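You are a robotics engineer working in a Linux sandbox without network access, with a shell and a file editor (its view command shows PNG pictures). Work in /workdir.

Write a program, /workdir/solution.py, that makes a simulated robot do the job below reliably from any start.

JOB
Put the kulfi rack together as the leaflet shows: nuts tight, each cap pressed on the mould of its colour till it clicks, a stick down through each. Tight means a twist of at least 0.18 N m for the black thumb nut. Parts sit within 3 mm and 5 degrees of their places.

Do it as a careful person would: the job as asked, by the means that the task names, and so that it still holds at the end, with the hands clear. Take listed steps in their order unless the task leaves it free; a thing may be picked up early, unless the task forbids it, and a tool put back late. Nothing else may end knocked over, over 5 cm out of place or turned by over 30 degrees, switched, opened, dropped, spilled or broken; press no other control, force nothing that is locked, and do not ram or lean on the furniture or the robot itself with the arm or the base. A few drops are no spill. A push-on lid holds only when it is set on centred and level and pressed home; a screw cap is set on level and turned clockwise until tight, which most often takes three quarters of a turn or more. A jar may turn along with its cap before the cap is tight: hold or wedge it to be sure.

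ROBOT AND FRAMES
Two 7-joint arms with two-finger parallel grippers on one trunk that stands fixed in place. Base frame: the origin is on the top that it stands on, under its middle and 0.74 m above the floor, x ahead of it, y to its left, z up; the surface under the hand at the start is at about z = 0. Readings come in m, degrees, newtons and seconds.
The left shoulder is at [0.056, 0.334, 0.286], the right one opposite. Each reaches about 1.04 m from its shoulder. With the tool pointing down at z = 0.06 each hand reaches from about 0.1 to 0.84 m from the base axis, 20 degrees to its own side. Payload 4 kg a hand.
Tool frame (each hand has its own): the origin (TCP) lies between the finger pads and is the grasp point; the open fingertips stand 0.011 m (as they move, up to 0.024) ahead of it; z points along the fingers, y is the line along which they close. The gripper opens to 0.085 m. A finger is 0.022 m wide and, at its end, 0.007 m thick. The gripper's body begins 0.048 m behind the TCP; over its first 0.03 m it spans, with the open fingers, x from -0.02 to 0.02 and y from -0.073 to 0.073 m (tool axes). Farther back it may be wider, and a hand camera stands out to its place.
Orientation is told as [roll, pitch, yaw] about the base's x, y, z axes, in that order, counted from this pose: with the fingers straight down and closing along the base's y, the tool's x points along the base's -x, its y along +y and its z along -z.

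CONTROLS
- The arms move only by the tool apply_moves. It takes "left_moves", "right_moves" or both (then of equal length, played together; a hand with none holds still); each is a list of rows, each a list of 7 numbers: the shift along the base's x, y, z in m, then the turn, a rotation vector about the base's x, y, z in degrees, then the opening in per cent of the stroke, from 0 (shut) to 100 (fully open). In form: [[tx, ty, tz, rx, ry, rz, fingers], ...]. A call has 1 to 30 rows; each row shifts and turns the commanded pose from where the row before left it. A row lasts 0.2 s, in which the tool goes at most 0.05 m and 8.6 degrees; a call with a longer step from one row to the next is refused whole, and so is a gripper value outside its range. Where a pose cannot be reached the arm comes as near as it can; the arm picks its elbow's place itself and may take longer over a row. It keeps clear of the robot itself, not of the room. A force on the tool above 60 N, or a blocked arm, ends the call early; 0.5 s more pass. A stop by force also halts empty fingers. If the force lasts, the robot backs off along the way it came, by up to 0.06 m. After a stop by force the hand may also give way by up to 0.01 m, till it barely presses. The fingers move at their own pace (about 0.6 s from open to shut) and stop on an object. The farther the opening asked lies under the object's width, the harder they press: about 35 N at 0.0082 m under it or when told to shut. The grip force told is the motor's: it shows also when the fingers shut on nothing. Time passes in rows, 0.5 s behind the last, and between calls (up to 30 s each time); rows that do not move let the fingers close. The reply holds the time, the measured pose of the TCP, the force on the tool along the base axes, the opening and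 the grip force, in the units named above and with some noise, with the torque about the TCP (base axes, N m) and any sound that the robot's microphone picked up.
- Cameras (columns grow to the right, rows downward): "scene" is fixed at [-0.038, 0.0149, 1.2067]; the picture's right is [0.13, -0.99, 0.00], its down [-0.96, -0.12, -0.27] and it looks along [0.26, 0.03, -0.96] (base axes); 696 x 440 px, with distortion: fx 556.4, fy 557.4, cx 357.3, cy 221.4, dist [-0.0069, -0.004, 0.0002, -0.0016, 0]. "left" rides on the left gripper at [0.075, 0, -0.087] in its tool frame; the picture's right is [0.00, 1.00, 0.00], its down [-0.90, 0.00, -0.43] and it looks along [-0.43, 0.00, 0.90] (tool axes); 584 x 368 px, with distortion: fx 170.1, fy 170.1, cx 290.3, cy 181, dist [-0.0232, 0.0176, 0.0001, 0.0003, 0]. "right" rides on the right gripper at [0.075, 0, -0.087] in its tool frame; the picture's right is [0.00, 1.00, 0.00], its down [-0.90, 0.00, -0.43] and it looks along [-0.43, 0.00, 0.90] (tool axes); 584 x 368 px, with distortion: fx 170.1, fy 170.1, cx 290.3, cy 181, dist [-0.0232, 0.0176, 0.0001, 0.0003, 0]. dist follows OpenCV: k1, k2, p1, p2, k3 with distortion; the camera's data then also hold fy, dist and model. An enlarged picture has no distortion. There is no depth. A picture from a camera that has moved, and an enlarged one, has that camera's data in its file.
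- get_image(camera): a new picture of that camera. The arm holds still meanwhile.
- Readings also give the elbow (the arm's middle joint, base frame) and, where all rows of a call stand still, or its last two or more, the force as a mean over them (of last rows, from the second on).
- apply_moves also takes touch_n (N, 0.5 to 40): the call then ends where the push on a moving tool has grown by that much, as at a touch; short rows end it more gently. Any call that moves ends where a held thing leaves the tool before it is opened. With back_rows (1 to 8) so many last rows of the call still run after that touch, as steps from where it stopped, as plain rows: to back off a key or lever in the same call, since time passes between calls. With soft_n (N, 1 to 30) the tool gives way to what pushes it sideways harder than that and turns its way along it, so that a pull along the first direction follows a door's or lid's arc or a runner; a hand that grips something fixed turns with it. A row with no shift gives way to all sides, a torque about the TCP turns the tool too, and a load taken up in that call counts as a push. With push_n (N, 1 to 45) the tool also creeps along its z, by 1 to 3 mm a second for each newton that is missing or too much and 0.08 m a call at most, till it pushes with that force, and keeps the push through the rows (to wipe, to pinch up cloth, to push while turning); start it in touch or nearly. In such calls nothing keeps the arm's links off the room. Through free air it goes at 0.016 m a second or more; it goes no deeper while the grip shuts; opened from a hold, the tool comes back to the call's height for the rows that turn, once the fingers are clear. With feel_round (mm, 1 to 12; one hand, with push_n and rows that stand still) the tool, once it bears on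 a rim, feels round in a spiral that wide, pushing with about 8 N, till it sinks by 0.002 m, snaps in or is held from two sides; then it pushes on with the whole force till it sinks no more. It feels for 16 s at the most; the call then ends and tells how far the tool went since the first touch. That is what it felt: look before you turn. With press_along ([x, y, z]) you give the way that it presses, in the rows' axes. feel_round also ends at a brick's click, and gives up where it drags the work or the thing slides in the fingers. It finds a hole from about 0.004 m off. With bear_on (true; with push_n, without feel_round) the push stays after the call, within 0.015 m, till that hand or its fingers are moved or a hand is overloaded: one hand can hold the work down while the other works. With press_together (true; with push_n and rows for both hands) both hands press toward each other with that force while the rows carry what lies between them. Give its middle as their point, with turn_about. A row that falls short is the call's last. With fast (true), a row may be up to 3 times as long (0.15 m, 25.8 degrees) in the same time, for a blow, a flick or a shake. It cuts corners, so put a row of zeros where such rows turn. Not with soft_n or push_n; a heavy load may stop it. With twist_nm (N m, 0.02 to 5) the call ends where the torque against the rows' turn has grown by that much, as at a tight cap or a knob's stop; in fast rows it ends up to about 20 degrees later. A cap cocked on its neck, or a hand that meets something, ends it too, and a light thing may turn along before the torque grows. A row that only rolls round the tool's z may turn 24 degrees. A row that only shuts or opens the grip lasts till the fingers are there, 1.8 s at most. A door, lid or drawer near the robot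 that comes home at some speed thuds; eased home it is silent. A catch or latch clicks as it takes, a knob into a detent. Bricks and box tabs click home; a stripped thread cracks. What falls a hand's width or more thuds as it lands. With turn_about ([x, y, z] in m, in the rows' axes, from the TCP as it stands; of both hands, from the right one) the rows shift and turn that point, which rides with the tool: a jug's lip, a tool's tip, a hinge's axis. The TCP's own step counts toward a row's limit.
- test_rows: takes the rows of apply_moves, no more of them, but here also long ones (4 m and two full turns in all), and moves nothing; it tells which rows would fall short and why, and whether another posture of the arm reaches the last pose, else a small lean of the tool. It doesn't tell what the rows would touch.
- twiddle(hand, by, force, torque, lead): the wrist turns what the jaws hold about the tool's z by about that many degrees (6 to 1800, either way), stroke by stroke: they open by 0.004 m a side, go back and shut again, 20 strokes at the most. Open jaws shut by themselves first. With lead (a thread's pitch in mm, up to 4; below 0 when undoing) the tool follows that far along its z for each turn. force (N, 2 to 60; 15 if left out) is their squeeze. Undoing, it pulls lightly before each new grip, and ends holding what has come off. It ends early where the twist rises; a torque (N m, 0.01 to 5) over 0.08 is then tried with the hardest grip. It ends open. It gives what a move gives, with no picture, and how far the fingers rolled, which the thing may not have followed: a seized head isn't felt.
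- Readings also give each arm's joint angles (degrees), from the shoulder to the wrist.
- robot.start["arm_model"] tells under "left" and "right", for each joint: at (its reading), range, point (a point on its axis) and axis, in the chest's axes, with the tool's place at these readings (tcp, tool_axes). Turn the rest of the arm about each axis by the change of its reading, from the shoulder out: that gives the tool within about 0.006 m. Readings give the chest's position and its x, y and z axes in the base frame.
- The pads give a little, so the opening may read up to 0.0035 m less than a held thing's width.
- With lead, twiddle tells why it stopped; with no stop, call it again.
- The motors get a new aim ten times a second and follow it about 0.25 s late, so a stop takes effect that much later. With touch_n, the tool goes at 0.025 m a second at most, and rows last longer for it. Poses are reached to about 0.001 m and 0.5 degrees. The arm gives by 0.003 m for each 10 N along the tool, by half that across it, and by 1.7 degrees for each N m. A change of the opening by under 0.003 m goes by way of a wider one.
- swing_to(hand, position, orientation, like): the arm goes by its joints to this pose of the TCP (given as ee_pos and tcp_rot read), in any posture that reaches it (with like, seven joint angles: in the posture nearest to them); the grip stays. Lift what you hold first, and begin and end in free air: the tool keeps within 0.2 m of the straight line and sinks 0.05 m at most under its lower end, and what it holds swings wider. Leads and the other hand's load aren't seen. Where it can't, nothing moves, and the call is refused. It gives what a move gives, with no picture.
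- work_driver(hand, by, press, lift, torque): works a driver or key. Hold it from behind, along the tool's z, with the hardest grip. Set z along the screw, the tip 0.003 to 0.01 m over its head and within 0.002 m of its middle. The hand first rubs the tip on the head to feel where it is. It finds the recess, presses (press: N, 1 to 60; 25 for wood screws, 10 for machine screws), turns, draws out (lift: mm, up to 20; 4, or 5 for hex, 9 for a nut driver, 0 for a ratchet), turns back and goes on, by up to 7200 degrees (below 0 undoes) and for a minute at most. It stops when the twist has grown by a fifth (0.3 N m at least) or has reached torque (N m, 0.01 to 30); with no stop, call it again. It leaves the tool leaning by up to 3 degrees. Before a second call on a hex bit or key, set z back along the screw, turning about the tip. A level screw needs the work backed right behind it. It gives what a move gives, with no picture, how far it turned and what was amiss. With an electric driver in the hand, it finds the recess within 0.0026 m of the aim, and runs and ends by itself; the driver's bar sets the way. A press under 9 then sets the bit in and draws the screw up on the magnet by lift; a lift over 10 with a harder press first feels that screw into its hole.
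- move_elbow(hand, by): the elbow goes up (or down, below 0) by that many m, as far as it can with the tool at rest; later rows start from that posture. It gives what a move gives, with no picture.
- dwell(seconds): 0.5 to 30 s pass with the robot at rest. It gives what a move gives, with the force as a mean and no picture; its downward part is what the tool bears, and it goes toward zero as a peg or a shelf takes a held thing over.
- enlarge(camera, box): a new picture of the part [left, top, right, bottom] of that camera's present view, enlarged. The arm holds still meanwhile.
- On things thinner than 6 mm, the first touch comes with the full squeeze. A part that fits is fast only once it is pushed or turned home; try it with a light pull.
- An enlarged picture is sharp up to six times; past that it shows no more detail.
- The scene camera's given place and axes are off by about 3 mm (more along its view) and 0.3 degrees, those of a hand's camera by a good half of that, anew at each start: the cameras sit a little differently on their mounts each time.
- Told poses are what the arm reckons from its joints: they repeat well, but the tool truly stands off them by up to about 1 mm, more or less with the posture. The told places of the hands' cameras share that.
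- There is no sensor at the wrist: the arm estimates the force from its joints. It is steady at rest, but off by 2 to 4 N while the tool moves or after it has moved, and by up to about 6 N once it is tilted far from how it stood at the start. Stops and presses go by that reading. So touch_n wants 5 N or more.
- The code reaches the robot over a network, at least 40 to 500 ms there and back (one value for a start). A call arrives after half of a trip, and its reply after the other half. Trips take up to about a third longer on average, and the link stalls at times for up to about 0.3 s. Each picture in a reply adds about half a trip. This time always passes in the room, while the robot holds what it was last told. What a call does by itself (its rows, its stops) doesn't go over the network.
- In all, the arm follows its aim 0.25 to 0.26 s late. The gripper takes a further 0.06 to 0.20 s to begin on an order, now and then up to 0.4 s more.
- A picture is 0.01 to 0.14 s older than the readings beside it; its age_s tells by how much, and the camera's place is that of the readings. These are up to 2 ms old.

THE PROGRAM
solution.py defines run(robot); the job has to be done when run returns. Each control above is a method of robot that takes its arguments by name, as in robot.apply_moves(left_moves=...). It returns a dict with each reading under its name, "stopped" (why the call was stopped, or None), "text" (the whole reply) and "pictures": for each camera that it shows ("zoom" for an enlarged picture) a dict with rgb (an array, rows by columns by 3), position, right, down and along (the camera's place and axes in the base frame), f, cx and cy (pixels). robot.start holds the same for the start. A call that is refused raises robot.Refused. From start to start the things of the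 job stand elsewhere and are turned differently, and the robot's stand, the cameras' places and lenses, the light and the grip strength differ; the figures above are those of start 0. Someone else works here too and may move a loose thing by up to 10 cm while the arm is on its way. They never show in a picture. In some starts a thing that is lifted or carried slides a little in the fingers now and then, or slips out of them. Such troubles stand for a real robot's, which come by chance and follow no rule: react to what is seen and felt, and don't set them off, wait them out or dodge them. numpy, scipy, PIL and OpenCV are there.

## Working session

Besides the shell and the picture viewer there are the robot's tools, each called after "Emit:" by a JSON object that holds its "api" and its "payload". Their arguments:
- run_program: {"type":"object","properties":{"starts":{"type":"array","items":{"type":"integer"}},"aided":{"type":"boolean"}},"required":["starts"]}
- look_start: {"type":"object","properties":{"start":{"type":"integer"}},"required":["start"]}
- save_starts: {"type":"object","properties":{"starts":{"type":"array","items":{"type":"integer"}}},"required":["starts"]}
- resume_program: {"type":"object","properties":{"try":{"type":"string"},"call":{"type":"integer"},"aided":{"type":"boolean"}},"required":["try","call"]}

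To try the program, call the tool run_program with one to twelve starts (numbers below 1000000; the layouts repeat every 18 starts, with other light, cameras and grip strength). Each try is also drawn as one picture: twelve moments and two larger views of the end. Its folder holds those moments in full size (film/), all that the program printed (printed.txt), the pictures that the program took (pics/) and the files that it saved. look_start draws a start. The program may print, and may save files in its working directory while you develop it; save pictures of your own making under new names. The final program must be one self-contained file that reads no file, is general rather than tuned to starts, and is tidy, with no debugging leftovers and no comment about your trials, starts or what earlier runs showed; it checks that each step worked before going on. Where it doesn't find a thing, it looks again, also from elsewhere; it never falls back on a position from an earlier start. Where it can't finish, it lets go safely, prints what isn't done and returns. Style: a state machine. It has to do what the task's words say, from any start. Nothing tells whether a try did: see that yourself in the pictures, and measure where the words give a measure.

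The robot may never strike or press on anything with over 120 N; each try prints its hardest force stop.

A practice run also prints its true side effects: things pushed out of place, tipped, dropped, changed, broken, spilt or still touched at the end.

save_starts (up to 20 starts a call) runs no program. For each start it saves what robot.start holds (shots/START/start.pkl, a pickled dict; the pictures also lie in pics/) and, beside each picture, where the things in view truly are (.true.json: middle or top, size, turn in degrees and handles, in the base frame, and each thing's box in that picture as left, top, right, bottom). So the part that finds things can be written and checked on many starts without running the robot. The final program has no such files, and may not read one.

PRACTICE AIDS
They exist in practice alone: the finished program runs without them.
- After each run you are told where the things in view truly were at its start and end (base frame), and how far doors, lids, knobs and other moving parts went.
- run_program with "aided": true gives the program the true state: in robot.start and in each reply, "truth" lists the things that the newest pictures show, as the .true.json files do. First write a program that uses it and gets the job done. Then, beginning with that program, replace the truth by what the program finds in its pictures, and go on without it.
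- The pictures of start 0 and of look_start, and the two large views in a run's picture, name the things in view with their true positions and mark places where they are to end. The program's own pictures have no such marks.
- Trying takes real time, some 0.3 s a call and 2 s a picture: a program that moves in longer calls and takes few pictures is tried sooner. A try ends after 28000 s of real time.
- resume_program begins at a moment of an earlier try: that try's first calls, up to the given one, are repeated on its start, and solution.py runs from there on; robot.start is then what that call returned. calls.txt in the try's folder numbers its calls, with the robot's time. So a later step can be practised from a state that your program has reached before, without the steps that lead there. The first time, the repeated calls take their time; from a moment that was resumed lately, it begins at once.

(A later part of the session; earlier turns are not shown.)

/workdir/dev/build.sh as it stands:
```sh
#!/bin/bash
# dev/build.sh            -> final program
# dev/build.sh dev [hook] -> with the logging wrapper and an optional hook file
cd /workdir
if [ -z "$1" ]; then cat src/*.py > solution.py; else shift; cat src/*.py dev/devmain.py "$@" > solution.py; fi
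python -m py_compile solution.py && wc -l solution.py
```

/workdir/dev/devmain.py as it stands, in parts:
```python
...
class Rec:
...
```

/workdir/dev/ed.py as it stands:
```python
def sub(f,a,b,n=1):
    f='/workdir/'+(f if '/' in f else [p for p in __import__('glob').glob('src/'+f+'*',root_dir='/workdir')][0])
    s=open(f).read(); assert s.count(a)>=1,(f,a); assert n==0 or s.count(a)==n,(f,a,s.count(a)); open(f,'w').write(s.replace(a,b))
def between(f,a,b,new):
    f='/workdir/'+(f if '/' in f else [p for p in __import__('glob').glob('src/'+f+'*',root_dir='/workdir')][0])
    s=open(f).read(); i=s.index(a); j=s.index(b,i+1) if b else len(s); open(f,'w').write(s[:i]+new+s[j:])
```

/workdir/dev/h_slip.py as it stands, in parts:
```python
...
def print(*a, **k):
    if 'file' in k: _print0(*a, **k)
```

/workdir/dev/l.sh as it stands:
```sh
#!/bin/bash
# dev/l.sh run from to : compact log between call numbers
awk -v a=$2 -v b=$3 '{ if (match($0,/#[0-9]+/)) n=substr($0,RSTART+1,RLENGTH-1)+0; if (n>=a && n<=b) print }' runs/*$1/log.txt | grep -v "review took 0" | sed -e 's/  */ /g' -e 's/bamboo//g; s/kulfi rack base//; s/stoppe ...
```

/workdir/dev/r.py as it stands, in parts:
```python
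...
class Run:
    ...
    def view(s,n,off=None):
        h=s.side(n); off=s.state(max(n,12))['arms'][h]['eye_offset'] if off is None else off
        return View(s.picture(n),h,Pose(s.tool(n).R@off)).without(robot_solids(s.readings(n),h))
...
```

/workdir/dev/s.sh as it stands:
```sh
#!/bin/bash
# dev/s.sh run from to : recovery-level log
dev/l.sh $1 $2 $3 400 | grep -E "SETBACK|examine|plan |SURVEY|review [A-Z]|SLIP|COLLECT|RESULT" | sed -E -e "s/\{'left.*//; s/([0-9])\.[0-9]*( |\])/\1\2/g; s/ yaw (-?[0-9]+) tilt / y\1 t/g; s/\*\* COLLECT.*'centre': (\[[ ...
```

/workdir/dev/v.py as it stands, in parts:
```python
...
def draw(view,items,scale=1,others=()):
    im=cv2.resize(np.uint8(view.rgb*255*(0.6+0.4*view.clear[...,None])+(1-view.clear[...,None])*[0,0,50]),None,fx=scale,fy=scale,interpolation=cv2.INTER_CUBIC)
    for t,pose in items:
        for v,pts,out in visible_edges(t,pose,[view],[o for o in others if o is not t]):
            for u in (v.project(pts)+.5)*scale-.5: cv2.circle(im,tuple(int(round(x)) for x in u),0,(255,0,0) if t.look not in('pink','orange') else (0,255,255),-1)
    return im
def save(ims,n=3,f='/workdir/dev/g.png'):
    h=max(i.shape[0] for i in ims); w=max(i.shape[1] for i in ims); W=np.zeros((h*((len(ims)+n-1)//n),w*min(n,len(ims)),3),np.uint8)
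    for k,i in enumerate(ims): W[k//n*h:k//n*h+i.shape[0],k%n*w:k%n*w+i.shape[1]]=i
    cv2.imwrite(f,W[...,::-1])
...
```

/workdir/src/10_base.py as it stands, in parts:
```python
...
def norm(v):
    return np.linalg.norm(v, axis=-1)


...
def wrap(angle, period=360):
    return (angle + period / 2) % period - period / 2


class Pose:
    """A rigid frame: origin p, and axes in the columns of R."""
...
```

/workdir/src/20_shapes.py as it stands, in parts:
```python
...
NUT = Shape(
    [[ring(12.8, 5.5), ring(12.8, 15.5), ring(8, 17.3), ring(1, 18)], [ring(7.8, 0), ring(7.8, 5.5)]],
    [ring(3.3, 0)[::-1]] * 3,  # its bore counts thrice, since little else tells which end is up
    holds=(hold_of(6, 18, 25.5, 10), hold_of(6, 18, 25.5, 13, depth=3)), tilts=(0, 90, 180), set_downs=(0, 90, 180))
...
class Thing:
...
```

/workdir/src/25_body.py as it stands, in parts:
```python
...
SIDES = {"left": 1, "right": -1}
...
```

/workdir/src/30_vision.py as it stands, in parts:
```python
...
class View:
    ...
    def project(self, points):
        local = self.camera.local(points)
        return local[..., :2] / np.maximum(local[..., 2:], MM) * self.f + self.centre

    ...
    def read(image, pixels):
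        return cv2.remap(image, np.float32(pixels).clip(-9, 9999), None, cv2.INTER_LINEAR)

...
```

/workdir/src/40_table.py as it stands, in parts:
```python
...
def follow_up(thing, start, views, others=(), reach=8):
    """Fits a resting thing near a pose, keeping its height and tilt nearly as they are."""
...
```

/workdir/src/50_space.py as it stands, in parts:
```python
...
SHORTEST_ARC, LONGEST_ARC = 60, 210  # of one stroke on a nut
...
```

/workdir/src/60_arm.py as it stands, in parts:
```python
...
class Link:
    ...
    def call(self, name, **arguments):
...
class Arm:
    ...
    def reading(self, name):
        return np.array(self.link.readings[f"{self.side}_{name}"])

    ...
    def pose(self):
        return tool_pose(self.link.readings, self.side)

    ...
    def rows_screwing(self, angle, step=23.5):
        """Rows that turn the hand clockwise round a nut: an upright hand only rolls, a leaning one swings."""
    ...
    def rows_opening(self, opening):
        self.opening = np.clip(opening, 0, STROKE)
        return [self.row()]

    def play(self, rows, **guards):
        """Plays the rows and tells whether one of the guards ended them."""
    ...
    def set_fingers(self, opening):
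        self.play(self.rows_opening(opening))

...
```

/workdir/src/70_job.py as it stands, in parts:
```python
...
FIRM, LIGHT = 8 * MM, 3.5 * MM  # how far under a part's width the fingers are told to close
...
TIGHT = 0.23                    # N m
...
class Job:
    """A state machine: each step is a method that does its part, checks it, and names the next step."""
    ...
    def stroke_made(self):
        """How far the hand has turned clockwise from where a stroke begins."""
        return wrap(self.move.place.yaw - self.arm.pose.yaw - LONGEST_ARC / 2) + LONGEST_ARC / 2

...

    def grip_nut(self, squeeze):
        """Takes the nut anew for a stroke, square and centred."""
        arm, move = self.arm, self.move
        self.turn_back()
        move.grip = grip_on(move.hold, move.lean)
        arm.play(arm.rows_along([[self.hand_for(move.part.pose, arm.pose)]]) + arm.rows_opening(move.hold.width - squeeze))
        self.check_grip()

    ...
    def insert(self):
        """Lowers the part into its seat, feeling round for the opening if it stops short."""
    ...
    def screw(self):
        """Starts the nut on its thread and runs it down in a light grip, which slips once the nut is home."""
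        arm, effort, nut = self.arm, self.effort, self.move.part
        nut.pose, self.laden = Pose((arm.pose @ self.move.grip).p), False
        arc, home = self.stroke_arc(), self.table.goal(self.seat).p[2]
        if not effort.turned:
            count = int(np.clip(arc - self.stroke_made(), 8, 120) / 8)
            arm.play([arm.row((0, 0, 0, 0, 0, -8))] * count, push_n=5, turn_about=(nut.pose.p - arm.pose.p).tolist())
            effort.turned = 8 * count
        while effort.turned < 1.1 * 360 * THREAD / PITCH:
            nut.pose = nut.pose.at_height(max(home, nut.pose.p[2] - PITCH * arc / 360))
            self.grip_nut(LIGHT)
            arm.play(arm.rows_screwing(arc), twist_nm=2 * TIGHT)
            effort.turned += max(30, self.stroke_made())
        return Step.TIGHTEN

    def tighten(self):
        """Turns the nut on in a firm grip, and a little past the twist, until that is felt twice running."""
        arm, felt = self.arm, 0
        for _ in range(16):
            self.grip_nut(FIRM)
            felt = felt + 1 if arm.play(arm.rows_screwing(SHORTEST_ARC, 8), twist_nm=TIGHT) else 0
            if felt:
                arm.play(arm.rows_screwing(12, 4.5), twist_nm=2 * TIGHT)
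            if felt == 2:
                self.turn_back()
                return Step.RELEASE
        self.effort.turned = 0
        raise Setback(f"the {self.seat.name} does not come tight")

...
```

```bash
cd /workdir && sed -n '129,134p' runs/035_start51/calls.txt | cut -c1-150; grep -n "RELEASE first nut" runs/035_start59/log.txt; cat > dev/h_tight.py <<'E'


def run(robot):
    global REC
    REC = Rec(robot); REC.start = dict(REC.start, pictures={s: dict(f=170.1, cx=290.3, cy=181., rgb=np.zeros((368, 584, 3))) for s in SIDES})
    job = Job(REC); a = min(job.arms.values(), key=lambda a: a.pose.p[2]); L = job.link
    def nut():
        T = L.call('get_image', camera=a.side)['truth']; T = T['things'] if isinstance(T, dict) else T
        n = min((t for t in T if 'nut' in t['name']), key=lambda t: norm(a.pose.p - t['centre'])); b = [t for t in T if 'base' in t['name']][0]
        nut.t = n
        return int(wrap(n['yaw'] - b['yaw'] - nut.zero)), int(b['yaw'])
    nut.zero = 0; nut.zero = nut()[0]; print(nut.t); y0 = a.pose.yaw
    def rep(tag, look=True): print(tag, f"hand {wrap(a.pose.yaw - y0):.0f} nut {nut() if look else ''} T {a.reading('ft_torque')[2]:.2f} w {a.reading('width')*1e3:.1f} g {a.reading('gripper_force'):.0f}", L.heard)
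    a.opening = .0355
    a.play(a.rows_screwing(80, 8)); rep('free cw')
    a.set_fingers(.0175); a.play(a.rows_screwing(-80, 8)); rep('undone')
    a.set_fingers(.0355); a.set_fingers(.0175)
    for k in range(22):
        a.play(a.rows_screwing(5.9, 3)); rep('step')
    for opening, step in ((.0175, 8), (0, 8), (0, 2), (0, 23)):
        a.play(a.rows_opening(.0355) + a.rows_screwing(wrap(a.pose.yaw - y0))); a.set_fingers(opening)
        a.play(a.rows_screwing(58, step)); rep(f'60deg {opening} {step}')
    a.play(a.rows_opening(.0355) + a.rows_screwing(wrap(a.pose.yaw - y0)))
    for tq in (.18, .3):
        r = L.call('twiddle', hand=a.side, by=90, force=60, torque=tq, lead=0.01); rep(f'twiddle {tq}'); print(r['stopped'], r.get('fingers rolled'))
E
dev/build.sh dev dev/h_tight.py
```

```text
129 264.1 s apply_moves
130 265.7 s apply_moves
131 267.1 s apply_moves
132 268.0 s apply_moves
133 269.0 s apply_moves
134 271.6 s move_elbow
107:[362s #153] RELEASE first nut
2082 solution.py
```

Emit:
{"api": "resume_program", "payload": {"try": "035_start51", "call": 131, "aided": true}}

```text
start 51: the program ran to its end; ended at 356 s after 73 calls; force stops 0; side effects: none; picture: runs/038_start51/film.png
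truly, at the start (base frame, m): kulfi rack base middle [0.334, -0.085, 0.031], turned -99.0 degrees; holed guide middle [0.238, -0.404, 0.022], turned -92.0 degrees; pink kulfi mould middle [0.243, 0.247, 0.039], turned -29.0 degrees; bamboo stick middle [0.316, -0.297, 0.069], turned -92.0 degrees; green kulfi mould middle [0.303, 0.45, 0.035], turned -132.0 degrees; bamboo stick middle [0.314, -0.337, 0.069], turned -92.0 degrees; orange kulfi mould middle [0.447, 0.238, 0.035], turned 175.0 degrees; bamboo stick middle [0.316, -0.378, 0.069], turned -92.0 degrees; blue kulfi mould middle [0.37, 0.319, 0.039], turned -15.0 degrees; bamboo stick middle [0.311, -0.417, 0.069], turned -92.0 degrees; black thumb nut middle [0.444, -0.401, 0.009], turned -157.0 degrees; pink mould cap middle [0.071, 0.235, 0.012], turned -47.0 degrees; green mould cap middle [0.088, -0.183, 0.012], turned -38.0 degrees; orange mould cap middle [0.153, 0.39, 0.012], turned -171.0 degrees; blue mould cap middle [0.184, 0.044, 0.012], turned 25.0 degrees; leaflet middle [0.566, -0.063, 0.133], turned -95.0 degrees
truly, at the end (base frame, m): kulfi rack base middle [0.332, -0.086, 0.031], turned -99.0 degrees; holed guide middle [0.332, -0.085, 0.051], turned 81.0 degrees; pink kulfi mould middle [0.243, 0.247, 0.039], turned -29.0 degrees; green kulfi mould middle [0.303, 0.45, 0.035], turned -132.0 degrees; orange kulfi mould middle [0.447, 0.238, 0.035], turned 175.0 degrees; blue kulfi mould middle [0.37, 0.319, 0.039], turned -15.0 degrees; bamboo stick middle [0.311, -0.417, 0.069], turned -92.0 degrees; black thumb nut middle [0.351, 0.038, 0.062], turned -55.0 degrees; pink mould cap middle [0.071, 0.235, 0.012], turned -47.0 degrees; green mould cap middle [0.088, -0.183, 0.012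], turned -38.0 degrees; orange mould cap middle [0.153, 0.39, 0.012], turned -171.0 degrees; blue mould cap middle [0.184, 0.044, 0.012], turned 25.0 degrees; black tray middle [0.289, 0.235, 0.006], turned -90.0 degrees; leaflet middle [0.566, -0.063, 0.133], turned -95.0 degrees; brown tray middle [0.302, -0.407, 0.017], turned -92.0 degrees
{'name': 'black thumb nut', 'centre': [0.351, 0.038, 0.062], 'size': [0.026, 0.026, 0.018], 'yaw': -50.0, 'tilt': 0, 'foot_top_z': [0.053, 0.071]}
free cw hand -80 nut (0, -99) T 0.00 w 35.9 g 0 
undone hand -0 nut (70, -99) T 0.06 w 25.2 g 17 
step hand -6 nut (64, -99) T 0.07 w 25.2 g 17 
step hand -12 nut (58, -99) T -0.02 w 25.2 g 19 
step hand -18 nut (53, -99) T 0.00 w 25.2 g 18 
step hand -24 nut (46, -99) T 0.12 w 25.2 g 18 
step hand -30 nut (40, -99) T 0.03 w 25.2 g 18 
step hand -36 nut (35, -99) T 0.03 w 25.2 g 18 
step hand -41 nut (29, -99) T 0.02 w 25.2 g 18 
step hand -47 nut (23, -99) T 0.10 w 25.2 g 18 
step hand -53 nut (17, -99) T 0.17 w 25.2 g 18 
step hand -59 nut (12, -99) T 0.10 w 25.2 g 18 
step hand -65 nut (8, -99) T 0.27 w 25.2 g 18 
step hand -71 nut (4, -99) T 0.26 w 25.2 g 18 
step hand -76 nut (2, -99) T 0.22 w 25.5 g 19 
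step hand -82 nut (2, -99) T 0.14 w 26.0 g 19 
step hand -89 nut (1, -99) T 0.02 w 26.0 g 19 
step hand -94 nut (1, -99) T 0.01 w 25.5 g 18 
step hand -100 nut (1, -99) T 0.13 w 25.2 g 18 
step hand -106 nut (1, -99) T 0.37 w 25.5 g 19 
step hand -112 nut (1, -99) T 0.29 w 26.0 g 19 
step hand -118 nut (0, -99) T 0.17 w 26.0 g 19 
step hand -124 nut (0, -99) T 0.11 w 25.5 g 18 
step hand -130 nut (0, -99) T 0.12 w 25.2 g 18 
60deg 0.0175 8 hand -58 nut (0, -99) T 0.01 w 26.0 g 19 
60deg 0 8 hand -58 nut (-3, -99) T 0.06 w 26.0 g 23 
60deg 0 2 hand -58 nut (-5, -99) T 0.31 w 26.0 g 23 
60deg 0 23 hand -58 nut (-5, -99) T 0.05 w 26.0 g 23 
twiddle 0.18 hand -1 nut (-5, -99) T 0.13 w 38.7 g 0 
the twist at the wrist rose to the torque asked for 0.0
twiddle 0.3 hand -20 nut (-5, -99) T -0.05 w 39.5 g 0 
the twist at the wrist rose to the torque asked for 17.0
```

Emit:
{"api": "resume_program", "payload": {"try": "035_start59", "call": 153, "aided": true}}

```text
start 59: the program ran to its end; ended at 464 s after 73 calls; force stops 0; side effects: none; picture: runs/039_start59/film.png
truly, at the start (base frame, m): kulfi rack base middle [0.313, 0.079, 0.031], turned -180.0 degrees; holed guide middle [0.275, -0.357, 0.022], turned -86.0 degrees; pink kulfi mould middle [0.496, 0.239, 0.035], turned 57.0 degrees; bamboo stick middle [0.341, -0.241, 0.069], turned -86.0 degrees; green kulfi mould middle [0.127, 0.195, 0.035], turned -125.0 degrees; bamboo stick middle [0.344, -0.281, 0.069], turned -86.0 degrees; orange kulfi mould middle [0.399, -0.072, 0.035], turned 126.0 degrees; bamboo stick middle [0.348, -0.321, 0.069], turned -86.0 degrees; blue kulfi mould middle [0.5, 0.341, 0.035], turned -101.0 degrees; bamboo stick middle [0.35, -0.361, 0.069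], turned -86.0 degrees; black thumb nut middle [0.265, -0.163, 0.009], turned 165.0 degrees; black thumb nut middle [0.409, -0.363, 0.013], turned 28.0 degrees; pink mould cap middle [0.339, 0.386, 0.016], turned 144.0 degrees; green mould cap middle [0.166, 0.356, 0.012], turned -130.0 degrees; orange mould cap middle [0.353, 0.51, 0.012], turned 67.0 degrees; blue mould cap middle [0.199, -0.048, 0.012], turned -52.0 degrees
truly, at the end (base frame, m): kulfi rack base middle [0.313, 0.08, 0.031], turned 180.0 degrees; holed guide middle [0.314, 0.08, 0.051], turned 180.0 degrees; pink kulfi mould middle [0.496, 0.239, 0.035], turned 57.0 degrees; bamboo stick middle [0.341, -0.241, 0.069], turned -86.0 degrees; green kulfi mould middle [0.127, 0.195, 0.035], turned -125.0 degrees; bamboo stick middle [0.344, -0.281, 0.069], turned -86.0 degrees; orange kulfi mould middle [0.399, -0.072, 0.035], turned 126.0 degrees; bamboo stick middle [0.349, -0.321, 0.069], turned -86.0 degrees; blue kulfi mould middle [0.5, 0.341, 0.035], turned -101.0 degrees; bamboo stick middle [0.35, -0.361, 0.069], turned -86.0 degrees; black thumb nut middle [0.438, 0.079, 0.062], turned 179.0 degrees; black thumb nut middle [0.409, -0.363, 0.013], turned 28.0 degrees; pink mould cap middle [0.339, 0.386, 0.016], turned 144.0 degrees; green mould cap middle [0.166, 0.356, 0.012], turned -130.0 degrees; orange mould cap middle [0.353, 0.51, 0.012], turned 67.0 degrees; blue mould cap middle [0.199, -0.048, 0.012], turned -52.0 degrees
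{'name': 'black thumb nut', 'centre': [0.438, 0.079, 0.062], 'size': [0.026, 0.026, 0.018], 'yaw': -163.0, 'tilt': 0, 'foot_top_z': [0.053, 0.071]}
free cw hand -80 nut (0, 180) T 0.01 w 35.3 g 0 
undone hand -0 nut (79, 180) T -0.07 w 26.0 g 42 
step hand -6 nut (73, 180) T -0.06 w 26.0 g 42 
step hand -12 nut (68, 180) T 0.06 w 26.0 g 42 
step hand -18 nut (62, 180) T 0.21 w 26.0 g 42 
step hand -23 nut (56, 180) T 0.03 w 26.0 g 42 
step hand -29 nut (50, 180) T 0.05 w 26.0 g 42 
step hand -35 nut (44, 180) T -0.12 w 26.0 g 42 
step hand -41 nut (38, 180) T 0.01 w 26.0 g 42 
step hand -47 nut (32, 180) T 0.11 w 26.0 g 42 
step hand -53 nut (27, 180) T 0.28 w 26.0 g 42 
step hand -59 nut (21, 180) T 0.19 w 26.0 g 42 
step hand -65 nut (15, 180) T 0.14 w 26.0 g 42 
step hand -70 nut (10, 180) T 0.18 w 26.0 g 43 
step hand -76 nut (5, 180) T 0.22 w 26.0 g 42 
step hand -82 nut (5, 180) T 0.34 w 25.6 g 41 
step hand -88 nut (4, 180) T 0.35 w 25.2 g 40 
step hand -94 nut (1, 180) T 0.48 w 25.2 g 39 
step hand -100 nut (-4, 180) T 0.57 w 25.2 g 40 
step hand -105 nut (-8, 180) T 0.54 w 25.6 g 40 
step hand -111 nut (-12, 180) T 0.54 w 25.6 g 40 
step hand -117 nut (-13, 180) T 0.52 w 26.0 g 42 
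step hand -123 nut (-13, 180) T 0.37 w 26.0 g 42 
step hand -129 nut (-13, 180) T 0.31 w 25.6 g 41 
60deg 0.0175 8 hand -58 nut (-15, 180) T 0.46 w 26.0 g 42 
60deg 0 8 hand -58 nut (-15, 180) T 0.50 w 25.6 g 43 
60deg 0 2 hand -58 nut (-17, 180) T 0.47 w 25.6 g 42 
60deg 0 23 hand -58 nut (-18, 180) T 0.25 w 25.6 g 42 
twiddle 0.18 hand -0 nut (-18, 180) T 0.10 w 38.4 g 0 
the twist at the wrist rose to the torque asked for 0.0
twiddle 0.3 hand -24 nut (-18, 180) T 0.11 w 39.3 g 0 
the twist at the wrist rose to the torque asked for 21.0
```

```bash
cd /workdir && grep -l -i crack runs/*/log.txt; python - <<'E'
import sys; sys.path.insert(0,'dev')
from ed import *
sub('70','''    def grip_nut(self, squeeze):''','''    def grip_nut(self, opening):''')
sub('70',''' + arm.rows_opening(move.hold.width - squeeze))''',''' + arm.rows_opening(opening))''')
sub('70','''self.grip_nut(LIGHT)''','''self.grip_nut(self.move.hold.width - LIGHT)''')
between('70','''        """Turns the nut on in a firm grip''','''            if felt == 2:''','''        """Turns the nut on in the hardest grip until the twist is felt in two strokes running."""
        arm, felt = self.arm, 0
        for _ in range(16):
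            self.grip_nut(0)
            felt = felt + 1 if arm.play(arm.rows_screwing(SHORTEST_ARC, 8), twist_nm=TIGHT) else 0
            # The twist is felt only roughly, so the stroke goes on until the fingers ride over the knurl, or to twice as much.
            arm.play(arm.rows_screwing(SHORTEST_ARC + 10 - self.stroke_made(), 4.5), twist_nm=2 * TIGHT)
''')
E
dev/s.sh 037_start65 0 700 | head -40; dev/s.sh 037_start60 160 520 | grep -v "spot None"; dev/s.sh 037_start61 230 300
```

```text
[23s #8] SURVEY guide
 review LEAFLET bright [482 -134 0] y-87 t0 s 0.66
 review BASE bright [283 -136 -0] y-93 t0 s 0.68
 review GUIDE bright [182 -453 20] y90 t0 s 0.82
 review BLACK_TRAY dark [239 184 -0] y90 t0 s 0.59
 review BROWN_TRAY dark [245 -451 -0] y-88 t0 s 0.48
 review CAP pink [182 179 3] y-0 t0 s 0.55
 review MOULD pink [104 -115 -0] y-0 t0 s 0.50
 review CAP green [164 399 -0] y0 t0 s 0.71
 review MOULD green [358 164 -0] y0 t0 s 0.59
 review CAP orange [192 288 4] y0 t0 s 0.64
 review MOULD orange [41 142 -0] y0 t0 s 0.46
 review CAP blue [215 100 4] y0 t0 s 0.63
 review MOULD blue [383 309 -0] y0 t0 s 0.62
 review STICK  [257 -463 4] y-0 t1 s 0.57
 review STICK  [256 -342 4] y0 t1 s 0.52
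 review STICK  [257 -423 3] y-88 t1 s 0.49
 review STICK  [252 -383 3] y-88 t0 s 0.51
 review NUT black [304 -367 4] y-0 t0 s 0.49
 review NUT black MISSING
 #38 examine 4v lead [304 -367 13] 8s NOTHING
 #46 examine 4v lead [215 -788 9] 6s NOTHING
 plan 3.4s right cost 9 w 0 pick [182 -481 36] y90 t150 place [285 -109 65] y-93 t150 spot None
 review NUT black MISSING
 plan 7.3s right cost 5 w 0 pick [305 -367 36] y168 t175 place [160 -38 32] y-120 t175 spot [160 -40 0] y-0 t0.0
 review NUT black MISSING
 plan 2.0s right cost 0 w 0 pick [159 -39 32] y-107 t179 place [291 -12 85] y-48 t180 spot None
 review NUT black MISSING
[381s #163] SURVEY second nut
 review MOULD pink [154 -131 -0] y-0 t0 s 0.56
 review NUT black MISSING
 #197 examine 4v lead [155 -132 35] 15s mid [155 -132 35] tilt 0 
 #206 examine 4v lead [232 -751 9] 8s NOTHING
 #210 examine 2v lead [39 -405 9] 3s mid [32 -401 9] tilt 14 
 plan 10.1s right cost 8 w 0 pick [30 -412 31] y77 t141 place [165 -36 32] y-150 t155 spot [160 -40 0] y-0 t0.0
 #240 examine 4v lead [161 -39 10] 7s mid [161 -40 9] tilt 0 
 plan 6.7s left cost 2 w 0 pick [160 -39 32] y107 t180 place [278 -262 85] y-169 t180 spot None
 plan 0.7s left cost 0 w 0 pick [154 -132 75] y114 t180 place [289 -49 84] y117 t179 spot None
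 plan 0.7s left cost 0 w 0 pick [358 164 75] y143 t180 place [286 -107 83] y123 t179 spot None
 plan 2.2s right cost 2 w 0 pick [43 143 76] y-152 t170 place [284 -163 84] y-132 t170 spot None
 !! SETBACK the second nut is not where it was expected 
 review NUT black MISSING
 #178 examine 4v lead [277 -426 13] 7s mid [276 -426 13] tilt 0 
 plan 7.1s right cost 6 w 0 pick [280 -428 37] y146 t160 place [162 -35 33] y-120 t160 spot [160 -40 0] y-0 t0.0
 !! SETBACK the right arm was stopped: stopped in row 6 (right hand): the held thing left the tool; the commanded pose is now the measured one 
 review CAP orange [192 -40 -0] y-0 t0 s 0.73
 #480 examine 4v lead [193 -41 12] 13s mid [193 -40 12] tilt 0 
 !! SETBACK the pink mould is not in the fingers 
 review MOULD pink [280 121 4] y0 t0 s 0.79
 #253 examine 4v lead [281 121 39] 18s mid [280 121 39] tilt 0 
 plan 1.0s right cost 0 w 0 pick [280 121 80] y-117 t180 place [349 -37 84] y-118 t179 spot None
 plan 0.7s right cost 0 w 0 pick [109 148 75] y-97 t180 place [363 -93 83] y-106 t179 spot None
```

```bash
cd /workdir && for r in 034_start47 032_start29 029_start11; do echo $r; dev/s.sh $r 0 330 | grep -E "NUT|SURVEY|examine" | head -14; done; cat > dev/t40.py <<'E'
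exec(open('/workdir/dev/r.py').read())
R=Run('037_start65'); t=Thing(NUT,'black'); p=Pose((.031,-.402,0)); ims=[]
for n in [n for n in R.pic if 163<n<=188 or 206<n<=210]:
    v=R.view(n); u=v.project(p.p)
    if v.side=='right' and 0<u[0]<v.rgb.shape[1] and 0<u[1]<v.rgb.shape[0]:
        print(n,u.round(),follow_up(t,p,[v]).support); ims.append(cv2.circle(draw(v,[]),tuple(map(int,u)),20,(255,0,0)))
save(ims,3)
E
python dev/t40.py
```

```text
034_start47
[21s #8] SURVEY guide
 review NUT black [303 -364 4] y-0 t0 s 0.47
 review NUT black [212 -785 0] y0 t0 s 0.39
 review NUT black MISSING
 #164 examine 4v lead [157 -789 9] 8s NOTHING
 #172 examine 4v lead [213 -763 9] 6s NOTHING
[420s #172] SURVEY second nut
 review NUT black [76 -383 53] y-0 t0 s 0.39
 #202 examine 2v lead [76 -384 62] 4s mid [32 -400 9] tilt 0 
032_start29
[21s #8] SURVEY guide
 review NUT black [35 -403 -0] y0 t0 s 0.70
 review NUT black [306 -369 4] y-0 t0 s 0.52
 review NUT black MISSING
 #55 examine 4v lead [349 -479 23] 15s mid [347 -479 20] tilt 11 | holed guide err [-0 -1 0] tilt 12
 review NUT black [348 -475 53] y0 t0 s 0.50
 #89 examine 4v lead [349 -476 62] 6s NOTHING
 #97 examine 4v lead [325 -432 62] 7s mid [304 -370 13] tilt 0 |  nut err [0 -1 0] tilt 0
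 review NUT black [24 -170 0] y-0 t0 s 0.78
 #122 examine 2v lead [24 -171 9] 3s mid [19 -171 9] tilt 180 |  nut err [1 -1 -0] tilt 180
 #157 examine 4v lead [161 -42 9] 7s mid [163 -41 9] tilt 180 |  nut err [1 -0 0] tilt 180
 #195 examine 4v lead [340 401 14] 8s mid [341 404 13] tilt 90 |  nut err [-0 1 -0] tilt 90
 #229 examine 4v lead [340 401 13] 8s mid [338 403 13] tilt 90 |  nut err [-0 2 -0] tilt 90
 #259 examine 4v lead [420 -421 11] 7s mid [422 -423 9] tilt 0 |  nut err [-0 -1 0] tilt 0
029_start11
[18s #8] SURVEY guide
 review NUT black [301 -367 4] y-0 t0 s 0.49
 review NUT black MISSING
 review NUT black MISSING
 review NUT black MISSING
 review NUT black MISSING
[294s #151] SURVEY second nut
 review NUT black MISSING
[338s #174] SURVEY second nut
 review NUT black [34 -404 -0] y-0 t0 s 0.74
165 [22. 45.] 0.5403942514291477
167 [ 84. 233.] 0.625443654790008
169 [124. 345.] 0.0
208 [329. 208.] 0.4947344724755433
210 [332. 206.] 0.41872971059016423
```

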